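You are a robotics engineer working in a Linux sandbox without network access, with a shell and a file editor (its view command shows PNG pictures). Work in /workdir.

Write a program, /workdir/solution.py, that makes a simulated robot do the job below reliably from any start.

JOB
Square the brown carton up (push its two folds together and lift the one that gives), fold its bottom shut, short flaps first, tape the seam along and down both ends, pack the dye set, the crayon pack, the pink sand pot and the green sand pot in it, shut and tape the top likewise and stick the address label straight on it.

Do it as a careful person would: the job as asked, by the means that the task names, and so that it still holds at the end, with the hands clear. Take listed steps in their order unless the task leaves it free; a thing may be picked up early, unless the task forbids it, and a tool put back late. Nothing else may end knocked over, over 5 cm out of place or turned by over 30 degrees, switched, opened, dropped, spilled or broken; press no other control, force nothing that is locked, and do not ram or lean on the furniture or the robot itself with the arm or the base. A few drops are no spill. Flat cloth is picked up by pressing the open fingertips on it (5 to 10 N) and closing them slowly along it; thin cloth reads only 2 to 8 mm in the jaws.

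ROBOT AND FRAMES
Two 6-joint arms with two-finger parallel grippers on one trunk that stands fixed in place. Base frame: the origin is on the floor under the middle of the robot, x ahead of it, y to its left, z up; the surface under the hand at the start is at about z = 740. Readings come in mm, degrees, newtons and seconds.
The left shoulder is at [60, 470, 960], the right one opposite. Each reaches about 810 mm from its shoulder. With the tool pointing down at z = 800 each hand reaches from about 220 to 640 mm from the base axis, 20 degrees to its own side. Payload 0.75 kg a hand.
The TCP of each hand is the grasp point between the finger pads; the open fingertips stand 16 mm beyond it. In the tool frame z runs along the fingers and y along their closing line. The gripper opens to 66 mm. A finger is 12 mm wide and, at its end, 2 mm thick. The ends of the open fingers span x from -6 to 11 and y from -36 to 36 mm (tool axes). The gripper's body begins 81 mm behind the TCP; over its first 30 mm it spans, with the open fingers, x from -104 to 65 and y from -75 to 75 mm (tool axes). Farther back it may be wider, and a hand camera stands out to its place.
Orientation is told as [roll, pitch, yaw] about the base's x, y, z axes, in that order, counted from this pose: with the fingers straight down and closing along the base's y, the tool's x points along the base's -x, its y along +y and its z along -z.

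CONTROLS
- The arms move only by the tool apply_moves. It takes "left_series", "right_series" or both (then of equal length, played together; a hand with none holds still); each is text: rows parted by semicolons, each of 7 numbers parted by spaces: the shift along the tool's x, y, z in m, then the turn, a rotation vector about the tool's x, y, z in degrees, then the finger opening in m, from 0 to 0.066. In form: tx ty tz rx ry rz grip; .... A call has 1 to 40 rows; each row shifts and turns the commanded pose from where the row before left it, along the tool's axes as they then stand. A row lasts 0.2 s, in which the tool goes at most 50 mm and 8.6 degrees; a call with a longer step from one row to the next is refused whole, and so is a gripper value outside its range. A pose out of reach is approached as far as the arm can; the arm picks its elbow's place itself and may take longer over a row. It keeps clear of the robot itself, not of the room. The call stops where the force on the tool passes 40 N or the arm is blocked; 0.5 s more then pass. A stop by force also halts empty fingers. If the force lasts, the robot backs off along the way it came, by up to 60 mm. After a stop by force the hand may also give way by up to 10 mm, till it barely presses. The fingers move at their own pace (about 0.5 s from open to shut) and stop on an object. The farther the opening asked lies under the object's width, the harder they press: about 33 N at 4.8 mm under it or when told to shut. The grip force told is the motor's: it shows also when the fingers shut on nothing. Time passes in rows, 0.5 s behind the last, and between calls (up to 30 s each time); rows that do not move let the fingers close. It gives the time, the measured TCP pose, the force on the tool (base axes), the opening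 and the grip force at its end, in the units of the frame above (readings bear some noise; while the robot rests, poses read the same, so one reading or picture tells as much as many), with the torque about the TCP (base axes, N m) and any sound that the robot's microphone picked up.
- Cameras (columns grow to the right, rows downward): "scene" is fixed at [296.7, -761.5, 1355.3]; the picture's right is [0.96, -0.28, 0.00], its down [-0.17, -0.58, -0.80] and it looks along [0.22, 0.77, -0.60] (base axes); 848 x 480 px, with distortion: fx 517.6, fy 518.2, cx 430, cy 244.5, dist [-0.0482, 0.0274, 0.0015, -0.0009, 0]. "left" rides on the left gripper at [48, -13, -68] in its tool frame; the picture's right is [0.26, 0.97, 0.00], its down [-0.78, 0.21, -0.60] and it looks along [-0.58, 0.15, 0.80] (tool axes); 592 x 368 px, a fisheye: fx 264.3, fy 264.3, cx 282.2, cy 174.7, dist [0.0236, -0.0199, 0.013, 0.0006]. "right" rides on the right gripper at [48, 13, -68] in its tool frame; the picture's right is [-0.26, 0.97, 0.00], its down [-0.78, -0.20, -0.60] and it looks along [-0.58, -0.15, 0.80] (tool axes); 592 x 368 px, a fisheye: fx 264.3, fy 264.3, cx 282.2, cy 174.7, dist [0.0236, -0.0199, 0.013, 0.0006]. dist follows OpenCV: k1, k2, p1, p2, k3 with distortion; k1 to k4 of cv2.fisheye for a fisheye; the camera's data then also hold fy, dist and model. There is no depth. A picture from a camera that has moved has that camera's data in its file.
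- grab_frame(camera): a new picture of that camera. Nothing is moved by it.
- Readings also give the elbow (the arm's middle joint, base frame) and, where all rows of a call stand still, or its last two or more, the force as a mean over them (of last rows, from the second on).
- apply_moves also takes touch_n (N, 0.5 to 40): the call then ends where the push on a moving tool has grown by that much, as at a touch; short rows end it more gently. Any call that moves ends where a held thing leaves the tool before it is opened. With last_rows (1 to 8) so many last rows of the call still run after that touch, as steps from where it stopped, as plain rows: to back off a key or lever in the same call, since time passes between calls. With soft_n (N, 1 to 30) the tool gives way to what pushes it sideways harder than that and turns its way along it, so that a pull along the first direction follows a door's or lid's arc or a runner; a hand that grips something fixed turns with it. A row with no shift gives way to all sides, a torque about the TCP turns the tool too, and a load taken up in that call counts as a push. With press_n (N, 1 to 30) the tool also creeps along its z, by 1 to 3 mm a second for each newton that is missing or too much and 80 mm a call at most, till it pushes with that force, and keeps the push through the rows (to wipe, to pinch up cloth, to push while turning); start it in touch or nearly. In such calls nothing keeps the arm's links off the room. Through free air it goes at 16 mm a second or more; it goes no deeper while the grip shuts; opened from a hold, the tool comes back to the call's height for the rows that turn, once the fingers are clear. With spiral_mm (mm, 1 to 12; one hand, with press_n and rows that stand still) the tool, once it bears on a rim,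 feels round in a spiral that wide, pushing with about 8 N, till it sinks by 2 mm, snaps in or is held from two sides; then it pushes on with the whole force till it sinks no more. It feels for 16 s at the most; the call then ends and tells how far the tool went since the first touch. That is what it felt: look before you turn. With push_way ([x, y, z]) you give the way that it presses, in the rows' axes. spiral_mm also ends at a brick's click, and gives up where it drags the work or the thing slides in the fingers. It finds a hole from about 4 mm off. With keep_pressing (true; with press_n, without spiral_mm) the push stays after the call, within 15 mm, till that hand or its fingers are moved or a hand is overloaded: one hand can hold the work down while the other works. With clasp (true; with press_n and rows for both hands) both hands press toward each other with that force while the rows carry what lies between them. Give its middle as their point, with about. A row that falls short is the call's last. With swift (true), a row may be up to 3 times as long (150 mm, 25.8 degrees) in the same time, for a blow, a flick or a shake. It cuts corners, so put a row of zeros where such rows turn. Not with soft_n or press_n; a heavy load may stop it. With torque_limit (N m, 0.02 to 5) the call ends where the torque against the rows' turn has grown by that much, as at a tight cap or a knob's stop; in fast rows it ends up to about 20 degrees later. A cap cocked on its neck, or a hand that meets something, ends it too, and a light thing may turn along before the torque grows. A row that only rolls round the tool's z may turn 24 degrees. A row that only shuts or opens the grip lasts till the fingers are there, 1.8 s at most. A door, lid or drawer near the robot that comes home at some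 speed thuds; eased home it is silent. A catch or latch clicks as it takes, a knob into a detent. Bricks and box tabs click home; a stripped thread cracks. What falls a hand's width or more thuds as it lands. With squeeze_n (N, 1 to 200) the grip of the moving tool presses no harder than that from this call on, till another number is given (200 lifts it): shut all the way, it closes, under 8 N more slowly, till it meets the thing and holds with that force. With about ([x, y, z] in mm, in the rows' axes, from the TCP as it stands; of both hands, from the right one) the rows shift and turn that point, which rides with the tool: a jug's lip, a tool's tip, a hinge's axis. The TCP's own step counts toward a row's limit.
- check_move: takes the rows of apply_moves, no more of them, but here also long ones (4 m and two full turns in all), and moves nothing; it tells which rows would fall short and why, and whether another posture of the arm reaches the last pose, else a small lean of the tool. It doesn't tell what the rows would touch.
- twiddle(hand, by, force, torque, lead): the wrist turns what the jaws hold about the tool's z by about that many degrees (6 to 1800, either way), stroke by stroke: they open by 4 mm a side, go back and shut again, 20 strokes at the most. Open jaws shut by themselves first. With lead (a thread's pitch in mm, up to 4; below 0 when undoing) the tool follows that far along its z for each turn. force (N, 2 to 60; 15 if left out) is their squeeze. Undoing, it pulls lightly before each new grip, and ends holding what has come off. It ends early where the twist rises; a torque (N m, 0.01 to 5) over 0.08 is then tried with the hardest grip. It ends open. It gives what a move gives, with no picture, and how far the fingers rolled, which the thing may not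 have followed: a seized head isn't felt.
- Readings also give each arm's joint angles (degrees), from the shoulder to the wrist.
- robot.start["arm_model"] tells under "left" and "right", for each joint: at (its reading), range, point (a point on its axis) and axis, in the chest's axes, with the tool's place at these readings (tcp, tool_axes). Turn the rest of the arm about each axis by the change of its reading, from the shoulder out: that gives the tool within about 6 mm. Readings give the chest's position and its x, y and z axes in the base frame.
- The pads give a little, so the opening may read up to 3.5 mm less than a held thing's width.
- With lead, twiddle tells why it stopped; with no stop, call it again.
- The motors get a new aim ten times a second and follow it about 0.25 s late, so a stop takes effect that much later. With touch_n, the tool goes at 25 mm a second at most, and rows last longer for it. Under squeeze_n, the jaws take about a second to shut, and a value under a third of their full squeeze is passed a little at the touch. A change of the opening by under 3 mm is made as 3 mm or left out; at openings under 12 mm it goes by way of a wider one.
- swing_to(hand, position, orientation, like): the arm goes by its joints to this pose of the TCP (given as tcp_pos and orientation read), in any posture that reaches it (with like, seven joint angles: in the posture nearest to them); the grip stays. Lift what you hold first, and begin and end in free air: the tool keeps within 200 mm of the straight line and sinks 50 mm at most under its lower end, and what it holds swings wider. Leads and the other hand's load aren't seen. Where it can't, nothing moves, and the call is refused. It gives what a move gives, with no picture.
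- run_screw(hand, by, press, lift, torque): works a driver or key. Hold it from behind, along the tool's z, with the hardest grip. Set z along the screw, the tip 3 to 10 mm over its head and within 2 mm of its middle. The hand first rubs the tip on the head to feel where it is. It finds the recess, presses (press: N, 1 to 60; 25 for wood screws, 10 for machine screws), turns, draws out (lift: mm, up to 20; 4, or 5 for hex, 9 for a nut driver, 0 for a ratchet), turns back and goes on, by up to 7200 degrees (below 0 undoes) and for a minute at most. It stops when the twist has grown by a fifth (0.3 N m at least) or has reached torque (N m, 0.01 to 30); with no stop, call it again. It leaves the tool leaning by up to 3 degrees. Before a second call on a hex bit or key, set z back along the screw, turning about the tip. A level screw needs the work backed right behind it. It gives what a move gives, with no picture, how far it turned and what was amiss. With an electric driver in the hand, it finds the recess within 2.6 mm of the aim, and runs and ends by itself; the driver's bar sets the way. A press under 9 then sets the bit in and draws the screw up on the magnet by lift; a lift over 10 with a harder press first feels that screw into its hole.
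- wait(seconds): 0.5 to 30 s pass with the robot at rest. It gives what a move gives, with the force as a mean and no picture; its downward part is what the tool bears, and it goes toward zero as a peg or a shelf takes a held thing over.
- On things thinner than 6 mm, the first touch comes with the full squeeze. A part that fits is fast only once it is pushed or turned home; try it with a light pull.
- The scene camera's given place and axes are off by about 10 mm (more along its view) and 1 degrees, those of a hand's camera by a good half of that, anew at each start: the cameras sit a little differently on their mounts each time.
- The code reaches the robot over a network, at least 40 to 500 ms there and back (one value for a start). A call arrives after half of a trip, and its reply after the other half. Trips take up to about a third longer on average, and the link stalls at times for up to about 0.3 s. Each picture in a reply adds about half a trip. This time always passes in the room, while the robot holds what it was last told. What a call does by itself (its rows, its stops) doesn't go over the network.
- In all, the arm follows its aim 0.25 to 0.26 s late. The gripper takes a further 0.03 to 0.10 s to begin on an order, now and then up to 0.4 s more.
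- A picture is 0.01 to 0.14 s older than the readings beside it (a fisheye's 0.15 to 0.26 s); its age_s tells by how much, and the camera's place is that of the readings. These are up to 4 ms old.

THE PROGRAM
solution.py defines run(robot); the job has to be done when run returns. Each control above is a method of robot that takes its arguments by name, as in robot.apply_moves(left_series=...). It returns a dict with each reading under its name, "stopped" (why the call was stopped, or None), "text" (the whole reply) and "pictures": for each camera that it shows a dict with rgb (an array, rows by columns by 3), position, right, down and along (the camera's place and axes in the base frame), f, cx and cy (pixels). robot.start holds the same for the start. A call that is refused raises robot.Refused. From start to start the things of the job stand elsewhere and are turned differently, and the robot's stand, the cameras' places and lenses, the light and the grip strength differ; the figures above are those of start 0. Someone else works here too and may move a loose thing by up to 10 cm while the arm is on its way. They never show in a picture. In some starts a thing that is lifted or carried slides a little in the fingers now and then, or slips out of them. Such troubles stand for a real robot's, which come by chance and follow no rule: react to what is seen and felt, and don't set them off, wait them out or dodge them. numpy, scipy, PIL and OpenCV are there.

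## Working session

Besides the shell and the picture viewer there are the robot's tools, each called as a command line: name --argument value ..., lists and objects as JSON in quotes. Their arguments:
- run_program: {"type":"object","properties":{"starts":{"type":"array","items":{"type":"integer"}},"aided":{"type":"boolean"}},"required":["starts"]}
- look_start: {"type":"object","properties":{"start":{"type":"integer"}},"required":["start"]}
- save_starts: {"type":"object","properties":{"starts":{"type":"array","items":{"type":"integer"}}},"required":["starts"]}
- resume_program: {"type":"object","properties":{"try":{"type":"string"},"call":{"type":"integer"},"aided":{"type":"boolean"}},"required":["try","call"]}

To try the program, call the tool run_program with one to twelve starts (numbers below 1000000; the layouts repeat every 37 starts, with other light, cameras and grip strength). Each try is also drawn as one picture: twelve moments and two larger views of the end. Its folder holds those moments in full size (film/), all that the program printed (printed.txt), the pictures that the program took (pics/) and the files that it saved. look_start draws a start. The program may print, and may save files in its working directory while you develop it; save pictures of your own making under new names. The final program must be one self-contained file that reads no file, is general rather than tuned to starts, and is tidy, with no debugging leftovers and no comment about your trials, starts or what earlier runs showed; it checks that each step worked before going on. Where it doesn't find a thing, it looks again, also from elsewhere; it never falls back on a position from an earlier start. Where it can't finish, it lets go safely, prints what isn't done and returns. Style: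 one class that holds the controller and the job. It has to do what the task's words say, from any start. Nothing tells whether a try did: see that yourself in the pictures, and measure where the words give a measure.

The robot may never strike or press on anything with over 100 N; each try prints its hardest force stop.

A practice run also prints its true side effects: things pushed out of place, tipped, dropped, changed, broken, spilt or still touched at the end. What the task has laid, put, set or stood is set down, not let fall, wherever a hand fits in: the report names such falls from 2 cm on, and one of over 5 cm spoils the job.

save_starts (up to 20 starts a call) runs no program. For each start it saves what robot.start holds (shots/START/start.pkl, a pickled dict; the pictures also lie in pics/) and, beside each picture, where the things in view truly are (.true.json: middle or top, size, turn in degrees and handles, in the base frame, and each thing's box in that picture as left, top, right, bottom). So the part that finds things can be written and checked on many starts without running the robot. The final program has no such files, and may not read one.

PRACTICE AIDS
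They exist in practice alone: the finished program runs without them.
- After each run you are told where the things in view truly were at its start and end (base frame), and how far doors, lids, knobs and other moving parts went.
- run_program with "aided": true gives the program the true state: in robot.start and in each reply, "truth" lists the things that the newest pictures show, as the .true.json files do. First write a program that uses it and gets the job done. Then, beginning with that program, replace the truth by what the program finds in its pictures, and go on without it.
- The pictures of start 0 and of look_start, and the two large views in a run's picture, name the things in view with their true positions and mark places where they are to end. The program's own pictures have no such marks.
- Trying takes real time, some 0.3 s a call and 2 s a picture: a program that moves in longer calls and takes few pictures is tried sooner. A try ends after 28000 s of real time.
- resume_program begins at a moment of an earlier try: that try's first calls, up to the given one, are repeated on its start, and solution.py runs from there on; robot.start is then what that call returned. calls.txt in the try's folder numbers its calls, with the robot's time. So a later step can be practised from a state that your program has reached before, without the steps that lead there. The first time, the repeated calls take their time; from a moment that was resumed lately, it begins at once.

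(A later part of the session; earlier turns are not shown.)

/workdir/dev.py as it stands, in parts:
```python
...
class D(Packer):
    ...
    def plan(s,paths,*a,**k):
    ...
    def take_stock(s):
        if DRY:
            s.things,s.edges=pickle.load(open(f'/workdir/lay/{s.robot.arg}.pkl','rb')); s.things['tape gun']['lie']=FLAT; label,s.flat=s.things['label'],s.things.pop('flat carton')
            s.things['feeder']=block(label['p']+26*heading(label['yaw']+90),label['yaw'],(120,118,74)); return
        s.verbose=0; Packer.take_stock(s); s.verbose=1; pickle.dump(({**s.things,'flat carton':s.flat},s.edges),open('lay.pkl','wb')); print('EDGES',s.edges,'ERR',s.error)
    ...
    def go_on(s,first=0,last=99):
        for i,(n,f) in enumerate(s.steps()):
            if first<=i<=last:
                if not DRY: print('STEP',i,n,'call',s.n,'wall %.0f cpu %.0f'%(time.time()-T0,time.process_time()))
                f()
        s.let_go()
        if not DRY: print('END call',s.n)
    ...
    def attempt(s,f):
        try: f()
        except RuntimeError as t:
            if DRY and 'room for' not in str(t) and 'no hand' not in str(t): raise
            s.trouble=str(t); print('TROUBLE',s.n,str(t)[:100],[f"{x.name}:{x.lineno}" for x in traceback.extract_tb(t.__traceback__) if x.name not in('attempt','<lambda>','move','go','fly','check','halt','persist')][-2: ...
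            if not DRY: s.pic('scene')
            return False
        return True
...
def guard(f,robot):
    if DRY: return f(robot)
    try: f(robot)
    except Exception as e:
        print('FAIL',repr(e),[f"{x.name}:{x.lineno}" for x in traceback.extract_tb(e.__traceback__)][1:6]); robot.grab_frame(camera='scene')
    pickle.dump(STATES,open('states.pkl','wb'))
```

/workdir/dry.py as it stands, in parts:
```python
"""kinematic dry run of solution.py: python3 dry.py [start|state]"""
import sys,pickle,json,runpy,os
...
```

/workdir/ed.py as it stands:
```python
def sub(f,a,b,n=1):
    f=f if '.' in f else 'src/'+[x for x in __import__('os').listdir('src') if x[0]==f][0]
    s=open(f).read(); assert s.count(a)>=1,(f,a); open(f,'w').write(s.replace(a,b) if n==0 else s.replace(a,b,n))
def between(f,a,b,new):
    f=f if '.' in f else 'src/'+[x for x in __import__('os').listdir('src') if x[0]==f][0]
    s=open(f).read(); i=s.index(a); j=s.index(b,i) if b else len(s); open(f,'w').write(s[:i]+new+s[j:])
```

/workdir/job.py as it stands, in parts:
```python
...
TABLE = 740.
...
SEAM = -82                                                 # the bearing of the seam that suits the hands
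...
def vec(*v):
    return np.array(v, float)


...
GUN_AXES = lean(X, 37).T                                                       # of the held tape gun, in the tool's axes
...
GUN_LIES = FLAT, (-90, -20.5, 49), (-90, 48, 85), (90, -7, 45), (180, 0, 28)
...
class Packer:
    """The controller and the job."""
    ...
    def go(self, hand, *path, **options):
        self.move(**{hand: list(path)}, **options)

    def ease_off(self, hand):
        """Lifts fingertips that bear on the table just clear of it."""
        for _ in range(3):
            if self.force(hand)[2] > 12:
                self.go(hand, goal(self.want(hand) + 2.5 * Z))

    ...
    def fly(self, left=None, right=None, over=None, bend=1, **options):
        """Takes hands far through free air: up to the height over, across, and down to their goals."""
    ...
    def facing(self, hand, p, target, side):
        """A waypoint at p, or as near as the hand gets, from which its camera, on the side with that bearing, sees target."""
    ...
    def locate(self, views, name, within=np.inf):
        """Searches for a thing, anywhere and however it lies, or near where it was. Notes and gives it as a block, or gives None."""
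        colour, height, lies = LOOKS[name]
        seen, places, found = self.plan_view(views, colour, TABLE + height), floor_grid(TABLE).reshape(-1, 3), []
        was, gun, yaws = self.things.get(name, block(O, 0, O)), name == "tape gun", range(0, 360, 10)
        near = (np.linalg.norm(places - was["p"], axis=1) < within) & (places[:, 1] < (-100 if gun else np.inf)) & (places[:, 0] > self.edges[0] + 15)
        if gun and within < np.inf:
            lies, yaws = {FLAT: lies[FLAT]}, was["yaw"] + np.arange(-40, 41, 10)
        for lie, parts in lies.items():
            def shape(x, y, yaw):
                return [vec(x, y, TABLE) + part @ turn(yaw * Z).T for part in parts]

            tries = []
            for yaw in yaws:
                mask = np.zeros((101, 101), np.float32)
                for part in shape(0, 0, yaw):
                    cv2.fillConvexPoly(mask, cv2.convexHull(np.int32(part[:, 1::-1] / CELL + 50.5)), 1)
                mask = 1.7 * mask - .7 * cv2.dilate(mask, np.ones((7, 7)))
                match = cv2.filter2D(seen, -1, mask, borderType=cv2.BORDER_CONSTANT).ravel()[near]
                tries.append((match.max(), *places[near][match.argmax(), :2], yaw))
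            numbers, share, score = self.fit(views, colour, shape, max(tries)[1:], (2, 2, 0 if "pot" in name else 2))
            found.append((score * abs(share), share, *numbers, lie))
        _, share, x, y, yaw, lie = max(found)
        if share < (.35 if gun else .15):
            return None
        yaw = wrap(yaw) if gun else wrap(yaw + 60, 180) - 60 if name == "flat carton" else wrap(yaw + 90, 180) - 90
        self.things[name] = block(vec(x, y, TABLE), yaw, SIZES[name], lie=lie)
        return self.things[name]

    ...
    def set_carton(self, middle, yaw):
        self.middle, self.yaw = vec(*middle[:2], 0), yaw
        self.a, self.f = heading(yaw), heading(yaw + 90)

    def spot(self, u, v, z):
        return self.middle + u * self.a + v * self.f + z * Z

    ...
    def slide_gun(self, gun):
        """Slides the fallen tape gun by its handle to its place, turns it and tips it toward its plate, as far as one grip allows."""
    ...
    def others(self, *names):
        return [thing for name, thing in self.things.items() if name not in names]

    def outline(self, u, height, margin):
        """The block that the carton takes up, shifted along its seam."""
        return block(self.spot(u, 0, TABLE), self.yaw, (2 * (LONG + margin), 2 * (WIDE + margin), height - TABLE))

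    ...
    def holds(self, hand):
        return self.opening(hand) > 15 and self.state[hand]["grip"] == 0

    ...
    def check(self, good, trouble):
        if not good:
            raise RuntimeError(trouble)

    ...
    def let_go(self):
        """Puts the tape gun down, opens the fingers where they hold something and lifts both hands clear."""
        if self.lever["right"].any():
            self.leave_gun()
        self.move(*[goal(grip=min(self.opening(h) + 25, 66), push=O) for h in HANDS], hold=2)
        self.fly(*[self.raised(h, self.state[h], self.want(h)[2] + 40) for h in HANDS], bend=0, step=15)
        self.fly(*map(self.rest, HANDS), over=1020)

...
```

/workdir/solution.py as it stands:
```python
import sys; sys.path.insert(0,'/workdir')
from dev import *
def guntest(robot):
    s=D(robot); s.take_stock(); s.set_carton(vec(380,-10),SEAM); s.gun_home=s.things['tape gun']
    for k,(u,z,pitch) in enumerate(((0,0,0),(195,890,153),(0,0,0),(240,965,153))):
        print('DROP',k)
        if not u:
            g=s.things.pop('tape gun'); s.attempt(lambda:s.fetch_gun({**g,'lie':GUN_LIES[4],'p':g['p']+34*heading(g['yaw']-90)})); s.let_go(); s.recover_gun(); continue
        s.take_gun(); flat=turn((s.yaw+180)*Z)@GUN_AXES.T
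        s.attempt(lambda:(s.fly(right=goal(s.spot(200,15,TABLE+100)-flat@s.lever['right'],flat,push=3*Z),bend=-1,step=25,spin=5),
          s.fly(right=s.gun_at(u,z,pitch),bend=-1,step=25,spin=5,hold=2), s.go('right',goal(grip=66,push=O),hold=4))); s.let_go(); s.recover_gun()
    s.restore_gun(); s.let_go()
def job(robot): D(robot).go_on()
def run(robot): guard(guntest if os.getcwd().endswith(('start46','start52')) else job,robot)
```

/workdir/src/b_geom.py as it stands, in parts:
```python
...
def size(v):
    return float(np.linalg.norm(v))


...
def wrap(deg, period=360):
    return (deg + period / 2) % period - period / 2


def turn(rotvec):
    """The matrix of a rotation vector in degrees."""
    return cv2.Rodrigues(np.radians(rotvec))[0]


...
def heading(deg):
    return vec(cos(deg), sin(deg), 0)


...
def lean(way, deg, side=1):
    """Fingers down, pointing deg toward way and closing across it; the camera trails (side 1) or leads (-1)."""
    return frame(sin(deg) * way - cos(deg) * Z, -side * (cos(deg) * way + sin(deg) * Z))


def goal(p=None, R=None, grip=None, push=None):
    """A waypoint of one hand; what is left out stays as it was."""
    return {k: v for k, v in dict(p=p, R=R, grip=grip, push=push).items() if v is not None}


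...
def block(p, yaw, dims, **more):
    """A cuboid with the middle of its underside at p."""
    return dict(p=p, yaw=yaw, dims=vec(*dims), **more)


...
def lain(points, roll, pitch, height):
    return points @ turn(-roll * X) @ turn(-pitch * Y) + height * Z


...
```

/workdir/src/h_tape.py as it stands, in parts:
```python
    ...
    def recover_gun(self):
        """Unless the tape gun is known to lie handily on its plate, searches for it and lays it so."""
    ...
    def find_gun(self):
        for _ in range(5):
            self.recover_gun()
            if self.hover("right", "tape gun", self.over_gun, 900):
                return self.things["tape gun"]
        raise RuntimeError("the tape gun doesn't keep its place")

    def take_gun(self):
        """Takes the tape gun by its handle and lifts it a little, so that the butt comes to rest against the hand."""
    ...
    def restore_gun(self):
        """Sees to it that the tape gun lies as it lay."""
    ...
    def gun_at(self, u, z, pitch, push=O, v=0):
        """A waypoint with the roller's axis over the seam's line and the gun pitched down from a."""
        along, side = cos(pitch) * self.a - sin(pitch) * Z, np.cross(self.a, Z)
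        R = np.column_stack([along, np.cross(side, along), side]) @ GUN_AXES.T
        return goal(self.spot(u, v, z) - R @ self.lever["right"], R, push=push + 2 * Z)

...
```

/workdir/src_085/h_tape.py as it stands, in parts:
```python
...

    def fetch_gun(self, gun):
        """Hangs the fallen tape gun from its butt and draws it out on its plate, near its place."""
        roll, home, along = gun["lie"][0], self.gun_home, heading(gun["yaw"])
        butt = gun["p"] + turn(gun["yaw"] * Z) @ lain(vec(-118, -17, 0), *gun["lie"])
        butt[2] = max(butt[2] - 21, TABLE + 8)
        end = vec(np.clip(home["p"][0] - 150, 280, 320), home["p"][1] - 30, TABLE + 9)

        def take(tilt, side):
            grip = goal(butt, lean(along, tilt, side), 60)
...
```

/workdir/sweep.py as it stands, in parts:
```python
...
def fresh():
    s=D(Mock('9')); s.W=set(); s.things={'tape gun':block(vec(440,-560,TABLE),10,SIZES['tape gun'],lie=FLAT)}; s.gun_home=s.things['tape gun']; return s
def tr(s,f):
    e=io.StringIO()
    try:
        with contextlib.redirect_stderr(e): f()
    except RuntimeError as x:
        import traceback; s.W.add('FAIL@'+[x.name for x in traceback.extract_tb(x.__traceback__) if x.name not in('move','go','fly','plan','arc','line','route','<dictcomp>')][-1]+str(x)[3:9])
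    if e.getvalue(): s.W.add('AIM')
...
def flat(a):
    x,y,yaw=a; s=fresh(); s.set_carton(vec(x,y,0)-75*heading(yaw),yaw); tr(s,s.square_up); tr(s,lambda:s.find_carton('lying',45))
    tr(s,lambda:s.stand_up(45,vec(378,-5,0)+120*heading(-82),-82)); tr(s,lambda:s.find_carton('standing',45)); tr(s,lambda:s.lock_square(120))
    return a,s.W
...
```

```bash
cd /workdir && export OMP_NUM_THREADS=1 && python3 - <<'E'
from ed import *
sub('f','(.35 if gun else .15)','(.3 if gun else .15)')
E
cat > t2.py <<'E'
from sweep import *
from collections import Counter
def one(k):
    rg=np.random.default_rng(k)
    s=fresh(); s.set_carton(vec(380,-10),SEAM); s.gun_home=block(vec(rg.choice([394,444,494,544]),rg.choice([-646,-546,-446]),TABLE),10,SIZES['tape gun'],lie=FLAT); s.things={}
    s.fly(*map(s.rest,HANDS),over=1020); s.W=set()
    s.check=lambda g,t: Packer.check(s,g,t) if 'get at' in t else None
    while 1:
        g=block(vec(rg.uniform(300,600),rg.uniform(-600,-190),TABLE),rg.uniform(-30,200),SIZES['tape gun'],lie=GUN_LIES[rg.integers(5)])
        P=g['p']+lain(np.vstack(GUN),*g['lie'])@turn(g['yaw']*Z).T
        if gap(P,[s.outline(0,950,3),DECK])>0: break
    txt='%s %d %s home %s'%(g['p'][:2].round(),g['yaw'],g['lie'],s.gun_home['p'][:2]); N=[]
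    for _ in range(5):
        got=[]; go=s.go
        def spy(h,*p,**o):
            if o.get('spin')==4: got.extend(p)
            return go(h,*p,**o)
        s.go=spy; tr(s,lambda:s.slide_gun(g)); s.go=go; tr(s,lambda:s.fly(right=s.facing('right',vec(330,-560,1050),vec(440,-560,TABLE),160),over=1040))
        N.append(len(got)); roll,pitch,_=g['lie']
        if not got: break
        yaw=10+pitch*roll/90; tip=80 if roll==180 else -.6*roll; place=s.gun_home['p']+70*np.sign(tip)*heading(yaw+90)
        sh,sw=((.2, 0), (.4, 0), (.6, .05), (.8, .2), (1, .4), (1, .6), (1, .8), (1, 1))[min(len(got),8)-1]
        g={**g,'p':g['p']+sh*(place-g['p']),'yaw':g['yaw']+sw*wrap(yaw-g['yaw'])}
        if len(got)==11: g={**g,'lie':GUN_LIES[1] if roll==180 else FLAT,'yaw':10,'p':s.gun_home['p']+vec(0,-15,0)}
        if g['lie']==FLAT and size(g['p']-s.gun_home['p'])<150 and abs(wrap(g['yaw']-10))<42: break
    else: s.W.add('STUCK')
    return txt,N,s.W
R=Pool(2).map(one,range(90)); C=Counter()
for t,N,W in R:
    C.update(W); C['n%d'%len(N)]+=1
    if W-{'right SINGULAR@slide_gun'} or len(N)>2: print(t,N,W)
print(C)
E
time DRY=1 python3 t2.py
```

```text
[ 390. -266.] -8 (-90, -20.5, 49) home [ 544. -646.] [8, 11] {'FAIL@spy right'}
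[ 542. -389.] 35 (180, 0, 28) home [ 494. -446.] [11, 11] {'right LIMIT@<lambda>'}
[ 438. -550.] 90 (-90, -20.5, 49) home [ 544. -646.] [11] {'FAIL@spy right'}
[ 320. -324.] 78 (-90, -20.5, 49) home [ 494. -446.] [11] {'right LIMIT@<lambda>'}
[ 530. -548.] 160 (-90, -20.5, 49) home [ 494. -446.] [11] {'right LIMIT@<lambda>'}
[ 377. -434.] 192 (-90, 48, 85) home [ 494. -646.] [11] {'FAIL@spy right'}
[ 550. -375.] 193 (180, 0, 28) home [ 544. -446.] [8, 11, 11] {'right SINGULAR@spy'}
[ 392. -495.] 21 (180, 0, 28) home [ 444. -446.] [11, 11] {'right LIMIT@<lambda>'}
[ 516. -464.] 184 (-90, -20.5, 49) home [ 544. -646.] [8, 11] {'FAIL@spy right'}
[ 308. -578.] 197 (180, 0, 28) home [ 394. -646.] [11, 11] {'FAIL@spy right', 'right LIMIT@<lambda>'}
[ 455. -446.] 22 (180, 0, 28) home [ 394. -646.] [11, 11] {'FAIL@spy right', 'right LIMIT@<lambda>'}
[ 554. -324.] 114 (180, 0, 28) home [ 444. -546.] [11, 11] {'right LIMIT@spy', 'right LIMIT@<lambda>'}
[ 517. -468.] 192 (180, 0, 28) home [ 494. -546.] [8, 11, 11] set()
[ 596. -320.] 135 (180, 0, 28) home [ 494. -446.] [11, 11] {'FAIL@spy right', 'right LIMIT@<lambda>'}
[ 465. -500.] 46 (180, 0, 28) home [ 394. -446.] [11, 11] {'right LIMIT@<lambda>'}
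[ 321. -222.] -21 (90, -7, 45) home [ 394. -446.] [0] {'FAIL@check hand '}
[ 535. -529.] 80 (-90, -20.5, 49) home [ 494. -546.] [11] {'right LIMIT@<lambda>'}
Counter({'n1': 71, 'n2': 17, 'right LIMIT@<lambda>': 10, 'FAIL@spy right': 7, 'n3': 2, 'right SINGULAR@spy': 1, 'right LIMIT@spy': 1, 'FAIL@check hand ': 1})
real	0m27.985s
user	0m53.091s
sys	0m0.187s
```

```bash
cd /workdir && export OMP_NUM_THREADS=1 && python3 - <<'E'
from ed import *
between('h','    def slide_gun','    def recover_gun','''    def slide_gun(self, gun):
        """Slides the fallen tape gun by its handle to its place, turns it and tips it toward its plate, as far as one grip allows."""
        roll, pitch, _ = gun["lie"]
        yaw = self.gun_home["yaw"] + pitch * roll / 90
        tip, edge = (80, 61) if roll == 180 else (-.6 * roll, -.3 * roll)

        def route(count, aside, u, tilt, side):
            handle = turn(gun["yaw"] * Z) @ lain(vec(u, -17, 0), *gun["lie"])
            handle[2], R = max(handle[2] - 21, 8), lean(heading(gun["yaw"]), tilt, side)
            place = self.gun_home["p"] + aside * np.sign(tip) * heading(yaw + 90)
            path = [goal(gun["p"] + handle + lift * Z, R, 60) for lift in (80, 0)]
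            for shift, swing in ((.2, 0), (.4, 0), (.6, .05), (.8, .2), (1, .4), (1, .6), (1, .8), (1, 1)):
                T = turn(swing * wrap(yaw - gun["yaw"]) * Z)
                path.append(goal(gun["p"] + shift * (place - gun["p"]) + T @ handle + 4 * Z, T @ R, 0))
            pivot, upright = place - edge * heading(yaw + 90), path[-1]
            for T in [turn(t * tip * heading(yaw)) for t in (.3, .6, 1) if tip]:
                path.append(goal(pivot + T @ (upright["p"] - pivot), T @ upright["R"], 0))
            last = path[:count][-1]
            return path[:count] + [goal(last["p"] - 60 * last["R"][:, 2] + 10 * Z, last["R"], 66)]

        def worth(how):
            path, (_, aside, u, tilt, _) = route(*how), how
            ease = self.ease("right", obstacles, *path)
            return ease + 12 * len(path) * (ease > -8) - abs(tilt - 10) / 10 - (aside + u) / 10

        obstacles = self.others() + [self.outline(0, 950, 8)]
        how = max(product((4, 6, 7, 8, 10, 13), (70, 140), (-118, -72), (28, 10, -8, -25, -40), (1, -1)), key=worth)
        self.check(worth(how) > -20, "the hand doesn't get at the fallen tape gun")
        above, down, *path, away = route(*how)
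        self.fly(right=above, over=max(above["p"][2], 1000))
        self.go("right", down, step=18)
        self.ease_off("right")
        self.go("right", goal(grip=0), hold=1)
        self.check(self.holds("right"), "the fallen tape gun isn't in the fingers")
        self.go("right", *path, step=12, spin=4, hold=1)
        self.go("right", goal(grip=66), hold=3)
        self.go("right", away, step=15)

''')
E
time DRY=1 python3 t2.py
```

```text
[ 390. -266.] -8 (-90, -20.5, 49) home [ 544. -646.] [11] {'right LIMIT@<lambda>'}
[ 542. -389.] 35 (180, 0, 28) home [ 494. -446.] [11, 11] {'right LIMIT@<lambda>'}
[ 515. -485.] -10 (180, 0, 28) home [ 544. -546.] [11, 11] {'right LIMIT@<lambda>'}
[ 320. -324.] 78 (-90, -20.5, 49) home [ 494. -446.] [11] {'right LIMIT@<lambda>'}
[ 377. -434.] 192 (-90, 48, 85) home [ 494. -646.] [11] {'right LIMIT@slide_gun', 'right LIMIT@<lambda>'}
[ 550. -375.] 193 (180, 0, 28) home [ 544. -446.] [8, 11, 11] {'right SINGULAR@spy'}
[ 392. -495.] 21 (180, 0, 28) home [ 444. -446.] [11, 11] {'right LIMIT@<lambda>'}
[ 308. -578.] 197 (180, 0, 28) home [ 394. -646.] [8, 11, 11] set()
[ 554. -324.] 114 (180, 0, 28) home [ 444. -546.] [11, 11] {'right LIMIT@<lambda>'}
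[ 517. -468.] 192 (180, 0, 28) home [ 494. -546.] [8, 11, 11] {'right LIMIT@<lambda>'}
[ 596. -320.] 135 (180, 0, 28) home [ 494. -446.] [11, 11] {'right LIMIT@<lambda>'}
[ 465. -500.] 46 (180, 0, 28) home [ 394. -446.] [11, 11] {'right LIMIT@<lambda>'}
[ 321. -222.] -21 (90, -7, 45) home [ 394. -446.] [0] {'FAIL@check hand '}
[ 556. -511.] 195 (90, -7, 45) home [ 494. -446.] [11] {'right LIMIT@<lambda>'}
[ 535. -529.] 80 (-90, -20.5, 49) home [ 494. -546.] [11] {'right LIMIT@<lambda>'}
Counter({'n1': 73, 'n2': 14, 'right LIMIT@<lambda>': 12, 'n3': 3, 'right LIMIT@slide_gun': 1, 'right SINGULAR@spy': 1, 'FAIL@check hand ': 1})
real	0m38.998s
user	1m15.296s
sys	0m0.163s
```

```bash
cd /workdir && export OMP_NUM_THREADS=1 && python3 - <<'E'
s=open('src_085/h_tape.py').read(); f=s[s.index('    def fetch_gun'):s.index('    def recover_gun')]
f=f.replace("self.go(\"right\", *path, step=12, spin=4, hold=1)","path[-1]['p']=path[-1]['p']+20*Z; self.go(\"right\", *path, step=12, spin=4, hold=1)")
open('solution.py','w').write('''import sys; sys.path.insert(0,'/workdir')
from dev import *
class G(D):
'''+f+'''
def guntest(robot):
    s=G(robot); s.take_stock(); s.set_carton(vec(390,-130),SEAM); s.gun_home=s.things['tape gun']; n=int(os.getcwd().split('start')[1])
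    for k,how in enumerate(('flip','up','mid','top','flip','mid','up')):
        print('DROP',k,how)
        if how=='flip':
            g=s.find_gun(); del s.things['tape gun']; s.attempt(lambda:s.fetch_gun({**g,'lie':GUN_LIES[4],'p':g['p']+34*heading(g['yaw']-90)})); s.let_go(); s.recover_gun(); continue
        def drop():
            s.take_gun(); flat=turn((s.yaw+180)*Z)@GUN_AXES.T; a=goal(s.spot(200,15,TABLE+100)-flat@s.lever['right'],flat,push=3*Z)
            s.fly(right=a,bend=-1,step=25,spin=5); b=s.gun_at(195,890+75*(k%2),153)
            if how=='mid': P=s.plan({'right':b},25,5,-1)['right']; m=P[int(len(P)*(.35+.1*(n%3)+.04*k))]; b=goal(m['p'],m['R'])
            s.fly(right=b,bend=-1,step=25,spin=5,hold=2)
            if how=='top': s.fly(right=s.gun_at(160,880,104),spin=5,hold=2)
            s.go('right',goal(grip=66,push=O),hold=4)
        s.attempt(drop); s.let_go(); s.recover_gun()
    s.restore_gun(); s.let_go(); print('END')
def job(robot): D(robot).go_on()
def run(robot): guard(guntest if os.getcwd().endswith(('start46','start52','start48')) else job,robot)
''')
E
ls lay; cat plan.py | head -30; time JIT=1 python3 plan.py 9 1 2 5 8 10 13 2>&1 | tail -12 | cut -c1-400
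```

```text
0.pkl
1.pkl
10.pkl
11.pkl
12.pkl
13.pkl
14.pkl
15.pkl
16.pkl
17.pkl
18.pkl
19.pkl
2.pkl
20.pkl
21.pkl
22.pkl
23.pkl
24.pkl
25.pkl
26.pkl
27.pkl
28.pkl
29.pkl
3.pkl
30.pkl
31.pkl
32.pkl
33.pkl
34.pkl
35.pkl
36.pkl
4.pkl
5.pkl
6.pkl
7.pkl
8.pkl
9.pkl
"""plan.py last starts...: dry run of the job on stored layouts, with a drawing"""
import sys,os; sys.path.insert(0,'/workdir')
from sweep import *
import copy
def one(i):
    s=D(Mock(str(i))); s.W=set(); o=io.StringIO(); s.take_stock(); T0=copy.deepcopy({**s.things,'f':s.flat}); t=time.time()
    with contextlib.redirect_stdout(o):
        s.check=lambda g,t:g or ('room' in t or 'no hand' in t) and 1/0 if 0 else (None if g or not('room' in t or 'no hand' in t) else Packer.check(s,g,'   '+t[6:]))
        tr(s,s.make_room); T1=copy.deepcopy(s.things)
        tr(s,lambda:s.go_on(2,int(sys.argv[1])))
    im=np.full((230,560,3),255,np.uint8); px=lambda P:np.int32(np.c_[(560-P[:,1])/2.4,(720-P[:,0])/2.4])
    def dr(b,c,t=1): cv2.polylines(im,[cv2.convexHull(px(corners(b)))],True,c,t)
    for b in getattr(s,'zones',[]): dr(b,(200,200,200))
    for b in T0.values(): dr(b,(255,0,0))
    for b in T1.values(): dr(b,(0,0,255))
    dr(s.place,(0,160,0)); cv2.polylines(im,[px(vec((720,s.edges[1]),s.edges,(s.edges[0],-780)))],False,0); cv2.putText(im,str(i),(5,15),0,.5,0)
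    W=sorted(w for w in s.W if not w.startswith(('HANDS NEAR 10','HANDS NEAR 0@fold_long')))
    return f'{i} '+' '.join(l for l in o.getvalue().split('\n') if l.startswith(('STA','PLA')))+f" parks {o.getvalue().count('PARKED')} {time.time()-t:.0f}s "+'; '.join(W).replace('HANDS NEAR','HN'),im
if __name__=='__main__':
    R=Pool(2).map(one,[int(a) for a in sys.argv[2:]])
    for o,_ in R: print(o)
    I=[r[1] for r in R]; I+=[I[0]*0]*(-len(I)%3); cv2.imwrite('/workdir/v/a.png',np.vstack([np.hstack(I[k:k+3]) for k in range(0,len(I),3)]))
1 PLACE [ 405.5 -226.7  -95. ] -> [ 440. -140.  -90.] STATION [380. -10.   0.] 30 parks 3 18s GUN LOW 10@tape_half; GUN LOW 20@tape_half; GUN LOW 5@dab; GUN LOW 5@tape_half; HN 0@sweep
2 PLACE [ 429.3 -267.5 -110. ] -> [ 420. -180.  -83.] STATION [370. -50.   0.] 60 parks 5 19s GUN LOW 10@tape_half; GUN LOW 20@tape_half; GUN LOW 5@dab; GUN LOW 5@tape_half; HN 0@sweep; right SINGULAR@stand_up
5 PLACE [ 450.7 -219.  -113. ] -> [ 440. -100.  -90.] STATION [380. -10.   0.] 30 parks 3 17s GUN LOW 10@tape_half; GUN LOW 20@tape_half; GUN LOW 5@dab; GUN LOW 5@tape_half; HN 0@sweep
8 PLACE [ 410. -200.  -90.] -> [ 420. -140.  -83.] STATION [380. -10.   0.] 30 parks 4 18s GUN LOW 10@tape_half; GUN LOW 20@tape_half; GUN LOW 5@dab; GUN LOW 5@tape_half; HN 0@sweep
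10 PLACE [ 347.3 -293.   -89. ] -> [ 380. -180.  -83.] STATION [350. -50.   0.] 50 parks 4 19s GUN LOW 10@tape_half; GUN LOW 20@tape_half; GUN LOW 5@dab; GUN LOW 5@tape_half; HN 0@sweep; left DECK@spin_carton; right DECK@dab; right DECK@spin_carton; right DECK@stand_up; right DECK@tape_half; right SINGULAR@drag
13 PLACE [ 339.7 -160.   -91. ] -> [ 400. -120.  -83.] STATION [350. -10.   0.] 10 parks 3 18s GUN LOW 10@tape_half; GUN LOW 20@tape_half; GUN LOW 5@dab; GUN LOW 5@tape_half; HN 0@sweep; left DECK@spin_carton; left DECK@turn_over; right DECK@dab; right DECK@spin_carton; right DECK@stand_up; right DECK@tape_half; right SINGULAR@drag
real	0m55.844s
user	1m48.532s
sys	0m0.181s
```

```bash
cd /workdir && ls && cat solution.py && wc -l job.py src/*.py && ls -d runs/* 2>/dev/null | tail -5
```

```text
__pycache__
build.sh
cal
crop.py
ctl.py
dev.py
dry.py
e1.py
ed.py
gun1.py
job.py
last.sh
lay
lay.py
lg
lg2
lib.py
mklay.py
mont.py
off.py
ortho.py
ov.py
pics
plan.py
pm.py
runs
sc.py
shots
sm
solution.py
src
src_082
src_083
src_085
st
start0
steps.py
sweep.py
t.py
t2.py
t3.py
v
vis.py
why.py
import sys; sys.path.insert(0,'/workdir')
from dev import *
class G(D):
    def fetch_gun(self, gun):
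        """Hangs the fallen tape gun from its butt and draws it out on its plate, near its place."""
        roll, home, along = gun["lie"][0], self.gun_home, heading(gun["yaw"])
        butt = gun["p"] + turn(gun["yaw"] * Z) @ lain(vec(-118, -17, 0), *gun["lie"])
        butt[2] = max(butt[2] - 21, TABLE + 8)
        end = vec(np.clip(home["p"][0] - 150, 280, 320), home["p"][1] - 30, TABLE + 9)

        def take(tilt, side):
            grip = goal(butt, lean(along, tilt, side), 60)
            return [self.raised("right", grip, TABLE + 300), {**grip, "p": vec(*butt[:2], max(butt[2] + 80, TABLE + 140))}, grip]

        def draw(yaw, side):
            way = heading(yaw)
            path = [goal(end + ahead * way + up * Z, lean(way, tilt, -side if roll == 180 else side), 0)
                    for ahead, up, tilt in ((345, 285, 35), (172, 247, 32), (100, 205, 24), (48, 148, 14), (14, 80, 4), (0, 0, -4))]
            return path + [goal(end + 16 * Z, turn(-.55 * roll * way) @ path[-1]["R"], 0)] * (abs(roll) == 90)

        def ease(tilt, side, yaw):
            return (self.ease("right", obstacles, *take(tilt, side)) + self.ease("right", [], *draw(yaw, side))
                    + tilt / 8 - abs(yaw - home["yaw"]) / 8)

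        obstacles = self.others("tape gun") + [self.outline(0, 950, 8)]
        tilt, side, yaw = max(product((25, 10, -5, -20), (1, -1), home["yaw"] + vec(0, -15, 15, -30)), key=lambda how: ease(*how))
        above, *down = take(tilt, side)
        self.fly(right=above, over=1000)
        self.go("right", *down, step=18)
        self.ease_off("right")
        self.go("right", goal(grip=0), hold=1)
        self.check(self.holds("right"), "the fallen tape gun isn't in the fingers")
        first, *path = draw(yaw, side)
        self.fly(right=goal(above["p"], push=3 * Z), step=15)
        self.fly(right=first, step=20, spin=4)
        path[-1]['p']=path[-1]['p']+20*Z; self.go("right", *path, step=12, spin=4, hold=1)
        self.go("right", goal(grip=66, push=O), hold=3)
        self.fly(right=goal(self.want("right") - 110 * self.state["right"]["R"][:, 2]), step=20)


def guntest(robot):
    s=G(robot); s.take_stock(); s.set_carton(vec(390,-130),SEAM); s.gun_home=s.things['tape gun']; n=int(os.getcwd().split('start')[1])
    for k,how in enumerate(('flip','up','mid','top','flip','mid','up')):
        print('DROP',k,how)
        if how=='flip':
            g=s.find_gun(); del s.things['tape gun']; s.attempt(lambda:s.fetch_gun({**g,'lie':GUN_LIES[4],'p':g['p']+34*heading(g['yaw']-90)})); s.let_go(); s.recover_gun(); continue
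        def drop():
            s.take_gun(); flat=turn((s.yaw+180)*Z)@GUN_AXES.T; a=goal(s.spot(200,15,TABLE+100)-flat@s.lever['right'],flat,push=3*Z)
            s.fly(right=a,bend=-1,step=25,spin=5); b=s.gun_at(195,890+75*(k%2),153)
            if how=='mid': P=s.plan({'right':b},25,5,-1)['right']; m=P[int(len(P)*(.35+.1*(n%3)+.04*k))]; b=goal(m['p'],m['R'])
            s.fly(right=b,bend=-1,step=25,spin=5,hold=2)
            if how=='top': s.fly(right=s.gun_at(160,880,104),spin=5,hold=2)
            s.go('right',goal(grip=66,push=O),hold=4)
        s.attempt(drop); s.let_go(); s.recover_gun()
    s.restore_gun(); s.let_go(); print('END')
def job(robot): D(robot).go_on()
def run(robot): guard(guntest if os.getcwd().endswith(('start46','start52','start48')) else job,robot)
  1628 job.py
    41 src/a_head.py
   203 src/b_geom.py
    16 src/c_init.py
   260 src/d_arm.py
    96 src/e_sight.py
   151 src/f_find.py
   215 src/g_carton.py
   226 src/h_tape.py
   260 src/i_pack.py
   160 src/j_job.py
  3256 total
runs/085_start46
runs/085_start52
runs/085_start6
runs/085_start7
runs/085_start9
```

```bash
cd /workdir && cat dev.py && cat sm && cat lg2
```

```text
"""dev wrapper round job.Packer: logging, truth, states"""
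import sys,os,pickle,time,traceback,subprocess
sys.path.insert(0,'/workdir')
from job import *
import job
np.set_printoptions(precision=1,suppress=True,linewidth=200)
DRY=bool(os.environ.get('DRY'))
CAL9={'left':vec(1.11,.45,-.46,-2.86,-1.78,.58,2.4,3.07,-.39,.43,-.1,-.06),'right':vec(.39,.48,-.6,-1.98,-.66,2.39,9.97,1.57,-7.78,.44,-.07,.1)}
def cloud(h,st):
    p,R,e,w=forward(h,st['q']); P=np.vstack([fingers(st['grip']),BODY])@R.T+p
    return P,np.vstack([np.linspace(p-130*R[:,2],w,4),np.linspace(w,e,10)])
GP=np.vstack(GUN+[box(-42,135,-58,24,-29,-29)[:6]])-vec(-39,-17,-20)
TMAX=1750; STATES={}; T0=time.time()
def load_state(state):
    if isinstance(state,tuple): return pickle.loads(pickle.load(open(f'/workdir/runs/{state[0]}/states.pkl','rb'))[state[1]])
    return pickle.load(open(f'/workdir/st/{state}.pkl','rb'))
class D(Packer):
    verbose=1
    def __init__(s,robot,state=None):
        if not DRY: sys.stdout=open('log.txt','w',buffering=1)
        s.n=0; s.T={}; s.last=''
        Packer.__init__(s,robot); s.note(robot.start)
        if state: s.__dict__.update(load_state(state)); s.__dict__.pop('verbose',0)
        if isinstance(state,tuple): s.n=state[1]
    def note(s,r):
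        for t in r.get('truth',[]):
            n=t['name']
            if n=='sand pot':
                old=[k for k in s.T if k.startswith('sand pot')]; near=sorted((size(vec(*s.T[k]['centre'])-t['centre']),k) for k in old)
                n=near[0][1] if near and (near[0][0]<30 or len(old)>1) else 'sand pot %d'%len(old)
            s.T[n]=t
    def where(s):
        return next((f'{x.name}:{x.lineno}' for x in traceback.extract_stack()[::-1] if x.name not in('where','call','move','go','fly','plan','check','settle','sight_gun','gun_sits','show','raised','wrapper','look')),'')
    def plan(s,paths,*a,**k):
        S=Packer.plan(s,paths,*a,**k)
        if DRY:
            w=set(); n=len(next(iter(S.values())))
            for i in range(n):
                C={h:cloud(h,S[h][i] if h in S else s.state[h]) for h in HANDS}; d=lambda A,B:np.linalg.norm(A[:,None]-B[None],axis=2).min()
                g=min(d(C['left'][0],C['right'][0])-8,d(C['left'][0],C['right'][1])-40,d(C['left'][1],C['right'][0])-40,d(C['left'][1],C['right'][1])-75)
                if g<15: w.add('HANDS NEAR %d'%(g//10*10))
                for h in S:
                    q=S[h][i]['q']; wr=forward(h,q)[3]
                    if q[2]<BENT-6: w.add(h+' STRETCHED')
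                    if spare(q)<2: w.add(h+' LIMIT')
                    if abs(q[4])<10 and not (len(a)>2 and a[2] is not None): w.add(h+' SINGULAR')
                    if gap(C[h][0],[DECK])<15 or (wr[0]<212 and wr[2]<880): w.add(h+' DECK')
                    if C[h][0][20:,2].min()<745: w.add(h+' TABLE')
                    if h=='right' and s.lever[h].any() and not s.where().startswith(('take_gun','set_down','leave_gun')):
                        P=S[h][i]['p']+GP@(S[h][i]['R']@GUN_AXES).T
                        if P[:,2].min()<TABLE+22: w.add('GUN LOW %d'%((P[:,2].min()-TABLE)//5*5))
                        if gap(P,s.others())<30: w.add('GUN NEAR THING')
            if hasattr(s,'W'): s.W|={x+'@'+s.where().split(':')[0] for x in w}
            elif w or os.environ.get('Q'): print('  ',s.where(),n,*sorted(w),*[np.round(S[h][-1]['q']).astype(int) for h in S])
        return S
    def check(s,good,trouble):
        if not DRY: Packer.check(s,good,trouble)
    def call(s,name,**kw):
        r=Packer.call(s,name,**kw); s.n+=1; s.note(r)
        if DRY: return r
        if s.reply['time_s']>TMAX: raise TimeoutError('time cap')
        STATES[s.n]=pickle.dumps({**{k:v for k,v in s.__dict__.items() if k not in('robot','views','reply')},'reply':{k:v for k,v in s.reply.items() if k not in('pictures','truth')}})
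        if name in('apply_moves','wait'):
            if s.verbose or r['stopped']:
                print(f"[{s.n}|{s.reply['time_s']:.0f}] {s.where()}",*[s.show(h) for h in HANDS if h+'_series' in kw],(r['stopped'] or '')[:130]+s.roller(),r.get('heard',''),end=''); c=s.cartons(); print('' if c==s.last else ' | '+c); s.last=c
            x={k:r[k] for k in r if not k.startswith(('left','right','chest','stopped in')) and k not in('stopped','text','time_s','truth','pictures','stops so far','heard')}
            if x and name!='wait': print('     ',str(x)[:160])
        return r
    def show(s,h):
        p,R=s.pose(h); i=lambda v:','.join('%.0f'%x for x in v); return f"{h[0]} {i(p)} e {i(p-s.want(h))} g{s.opening(h):.0f} F{size(s.force(h)):.0f}"
    def cartons(s):
        o=[f"{''.join(w[0] for w in k.split()[2:])}{t['now']:.0f}" for k,t in s.T.items() if k.startswith('brown carton ') and 'now' in t and abs(t['now'])>3.5 and k[13:] not in('back wall','right wall')]
        t=s.T.get('brown carton')
        if not t or 'brown carton back wall' not in s.T: return ''
        return '%.0f,%.0f,%.0f y%.0f t%.0f '%(*(vec(*t['centre'])+s.T['brown carton back wall']['centre'])/2,t['yaw'],t['tilt'])+' '.join(sorted(o))
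    def save(s,name):
        if DRY: return
        pickle.dump({k:v for k,v in s.__dict__.items() if k not in('robot','views')},open(f'/workdir/st/{name}.pkl','wb')); print('SAVED',name,'call',s.n,os.getcwd())
    def pic(s,cam): return s.call('grab_frame',camera=cam)['pictures'][cam]
    def take_stock(s):
        if DRY:
            s.things,s.edges=pickle.load(open(f'/workdir/lay/{s.robot.arg}.pkl','rb')); s.things['tape gun']['lie']=FLAT; label,s.flat=s.things['label'],s.things.pop('flat carton')
            s.things['feeder']=block(label['p']+26*heading(label['yaw']+90),label['yaw'],(120,118,74)); return
        s.verbose=0; Packer.take_stock(s); s.verbose=1; pickle.dump(({**s.things,'flat carton':s.flat},s.edges),open('lay.pkl','wb')); print('EDGES',s.edges,'ERR',s.error)
    def choose_station(s):
        z=Packer.choose_station(s); s.zones=z; print('STATION',s.station,s.aside); return z
    def choose_place(s):
        p=Packer.choose_place(s); f=s.flat; s.place=dict(p); print('PLACE',vec(*f['p'][:2],f['yaw']),'->',vec(*p['p'][:2],p['yaw'])); return p
    def park(s,n,z):
        a=s.things[n]['p']; s.zones=z; Packer.park(s,n,z); print('PARKED',n,a[:2],s.things[n]['p'][:2])
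    def go_on(s,first=0,last=99):
        for i,(n,f) in enumerate(s.steps()):
            if first<=i<=last:
                if not DRY: print('STEP',i,n,'call',s.n,'wall %.0f cpu %.0f'%(time.time()-T0,time.process_time()))
                f()
        s.let_go()
        if not DRY: print('END call',s.n)
    def tfind(s,name):
        if name=='flat carton':
            t=s.T['brown carton']; return block(vec(*t['centre'][:2],TABLE)+75*heading(t['yaw']),t['yaw'],SIZES[name])
        t=s.T[{'tape gun':'red tape gun','pink sand pot':'sand pot 0','green sand pot':'sand pot 1','label':'address label'}.get(name,name)]
        b=block(vec(*t['centre'][:2],TABLE),t['yaw'],SIZES[name])
        return b
    def find_carton(s,form,angle=0,hands=HANDS):
        if DRY:
            rg=np.random.default_rng(s.n+int(os.environ.get('SEED',0))*1000); J=float(os.environ.get('JIT',0))
            jit=J*rg.uniform(-1,1,4)*{'lying':(5,5,2,2),'standing':(22,22,14,4),'bottom':(12,12,8,0),'top':(12,12,8,0),'open':(12,12,5,0)}[form]
            s.fit=lambda v,c,sh,g,st:(vec(*g)+(jit if len(g)==4 else 0),1,1); s.look=lambda h:None
            return Packer.find_carton(s,form,angle,hands)
        g=(*s.middle[:2],s.yaw); a=Packer.find_carton(s,form,angle,hands); t=s.T['brown carton']; b=vec(*s.T['brown carton back wall']['centre']); yaw=s.yaw+wrap(t['yaw']-s.yaw,180)
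        c=vec(*t['centre']) if form=='lying' else b-76.75*heading(yaw+90) if form=='standing' else (b+t['centre'])/2
        s.gauge=(s.middle-c)*(1,1,0); print('   CARTON',form,'guess',vec(*g),'seen',vec(*s.middle[:2],s.yaw,a),'err',vec(*(s.middle-c)[:2],s.yaw-yaw),'share %.2f'%s.share,s.cartons()); return a
    def fit(s,*a):
        r=Packer.fit(s,*a); s.share=r[1]; s.best=r[0]; s.fits=getattr(s,'fits',[])[-4:]+['%d/%.2f'%(r[2]/100,r[1])]
        if a[1]=='white' and not a[3][0]: print('   LABEL ON',r)
        return r
    def locate(s,views,name,*a):
        if DRY: return s.things.setdefault(name,s.gun_home)
        b=Packer.locate(s,views,name,*a)
        if b is None: print('   NOT SEEN',name,'%.2f'%s.share); return b
        try: t=min((s.tfind(n) for n in ([name] if 'pot' not in name else list(GOODS)[:2])),key=lambda t:size(t['p']-b['p'])); e=vec(*(b['p']-t['p'])[:2],0 if 'pot' in name else wrap(b['yaw']-t['yaw'],180))
        except KeyError: e=None
        print('   SEEN',name,vec(*b['p'][:2],b['yaw']),'err',e,*((b['lie'],'tilt',s.T.get('red tape gun',{}).get('tilt'),*s.fits) if name=='tape gun' and not a else ('%.2f'%s.share,))); return b
    def look(s,h):
        if DRY: return None
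        v=Packer.look(s,h)
        if s.verbose: pickle.dump((v,s.T,{k:x for k,x in s.__dict__.items() if k in('error','things','state','middle','yaw','lever','grey','edges')},s.where(),s.pose('right')),open(f"{s.n:03d}_{h}.pkl",'wb'))
        return v
    def sight_gun(s):
        if DRY: return
        try: Packer.sight_gun(s)
        finally: print('   LEVER',GUN_AXES.T@s.lever['right'],'%.2f'%s.share,s.roller())
    def check_grip(s,h,n,t):
        if DRY: return
        s.check(s.holds(h),"not in the fingers")
        try: Packer.check_grip(s,h,n,t)
        except RuntimeError as e: print('   GRIPBAD',e)
        print('   GRIP',n,s.best,'%.2f'%s.share)
        if abs(s.best[0])>30 and 'pot' not in n: raise RuntimeError('sits badly')
    def holds(s,h): return s.state[h]['grip']==0 if DRY else Packer.holds(s,h)
    def attempt(s,f):
        try: f()
        except RuntimeError as t:
            if DRY and 'room for' not in str(t) and 'no hand' not in str(t): raise
            s.trouble=str(t); print('TROUBLE',s.n,str(t)[:100],[f"{x.name}:{x.lineno}" for x in traceback.extract_tb(t.__traceback__) if x.name not in('attempt','<lambda>','move','go','fly','check','halt','persist')][-2:])
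            if not DRY: s.pic('scene')
            return False
        return True
    def roller(s):
        if DRY or 'red tape gun' not in s.T or not s.lever['right'].any(): return ''
        G,R=s.gunpose(GUN_AXES); r=G+R@vec(141,-50,0); p,T=s.pose('right'); t=s.T['brown carton']; a=heading(s.yaw+wrap(t['yaw']-s.yaw,180))
        d=r-(vec(*t['centre'])+s.T['brown carton back wall']['centre'])/2-49.75*Z
        return ' roller %.0f,%.0f,%.0f RO %.0f,%.0f,%.0f'%(d@a,d@np.cross(Z,a),d[2],*GUN_AXES.T@T.T@(r-p))
    def gunpose(s,Rtg):
        from scipy.optimize import least_squares
        t=s.T['red tape gun']; G=vec(*t['centre']); hd=vec(*t['handles'][0])-G; R0=s.pose('right')[1]@Rtg
        def f(x):
            R=turn(x)@R0; return np.r_[R@vec(-93.4,-17,0)-hd,np.degrees(np.arccos(np.clip(R[2,2],-1,1)))-t['tilt'],np.hypot(*R[:2,0])*wrap(bearing(R[:,0])-t['yaw'])]
        return G,turn(least_squares(f,np.zeros(3)+.01).x)@R0
def guard(f,robot):
    if DRY: return f(robot)
    try: f(robot)
    except Exception as e:
        print('FAIL',repr(e),[f"{x.name}:{x.lineno}" for x in traceback.extract_tb(e.__traceback__)][1:6]); robot.grab_frame(camera='scene')
    pickle.dump(STATES,open('states.pkl','wb'))
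#!/bin/bash
# sm RUN [n]: summary lines + last n lines per start
for d in $(ls -d /workdir/runs/$1_start* | sort -V); do echo "== $(basename $d)"; grep -E "${3:-CARTON|PLACE|STATION|NOT SEEN}" $d/log.txt | cut -c1-170; tail -${2:-3} $d/log.txt | cut -c1-230; done
#!/bin/bash
# lg2 RUN_startN first last [width]
awk -v a=$2 -v b=$3 '{ if (match($0,/^\[[0-9]+/)) {n=substr($0,2,RLENGTH-1)+0}; if (n>=a && n<=b) print }' /workdir/runs/$1/log.txt | cut -c1-${4:-150}
```

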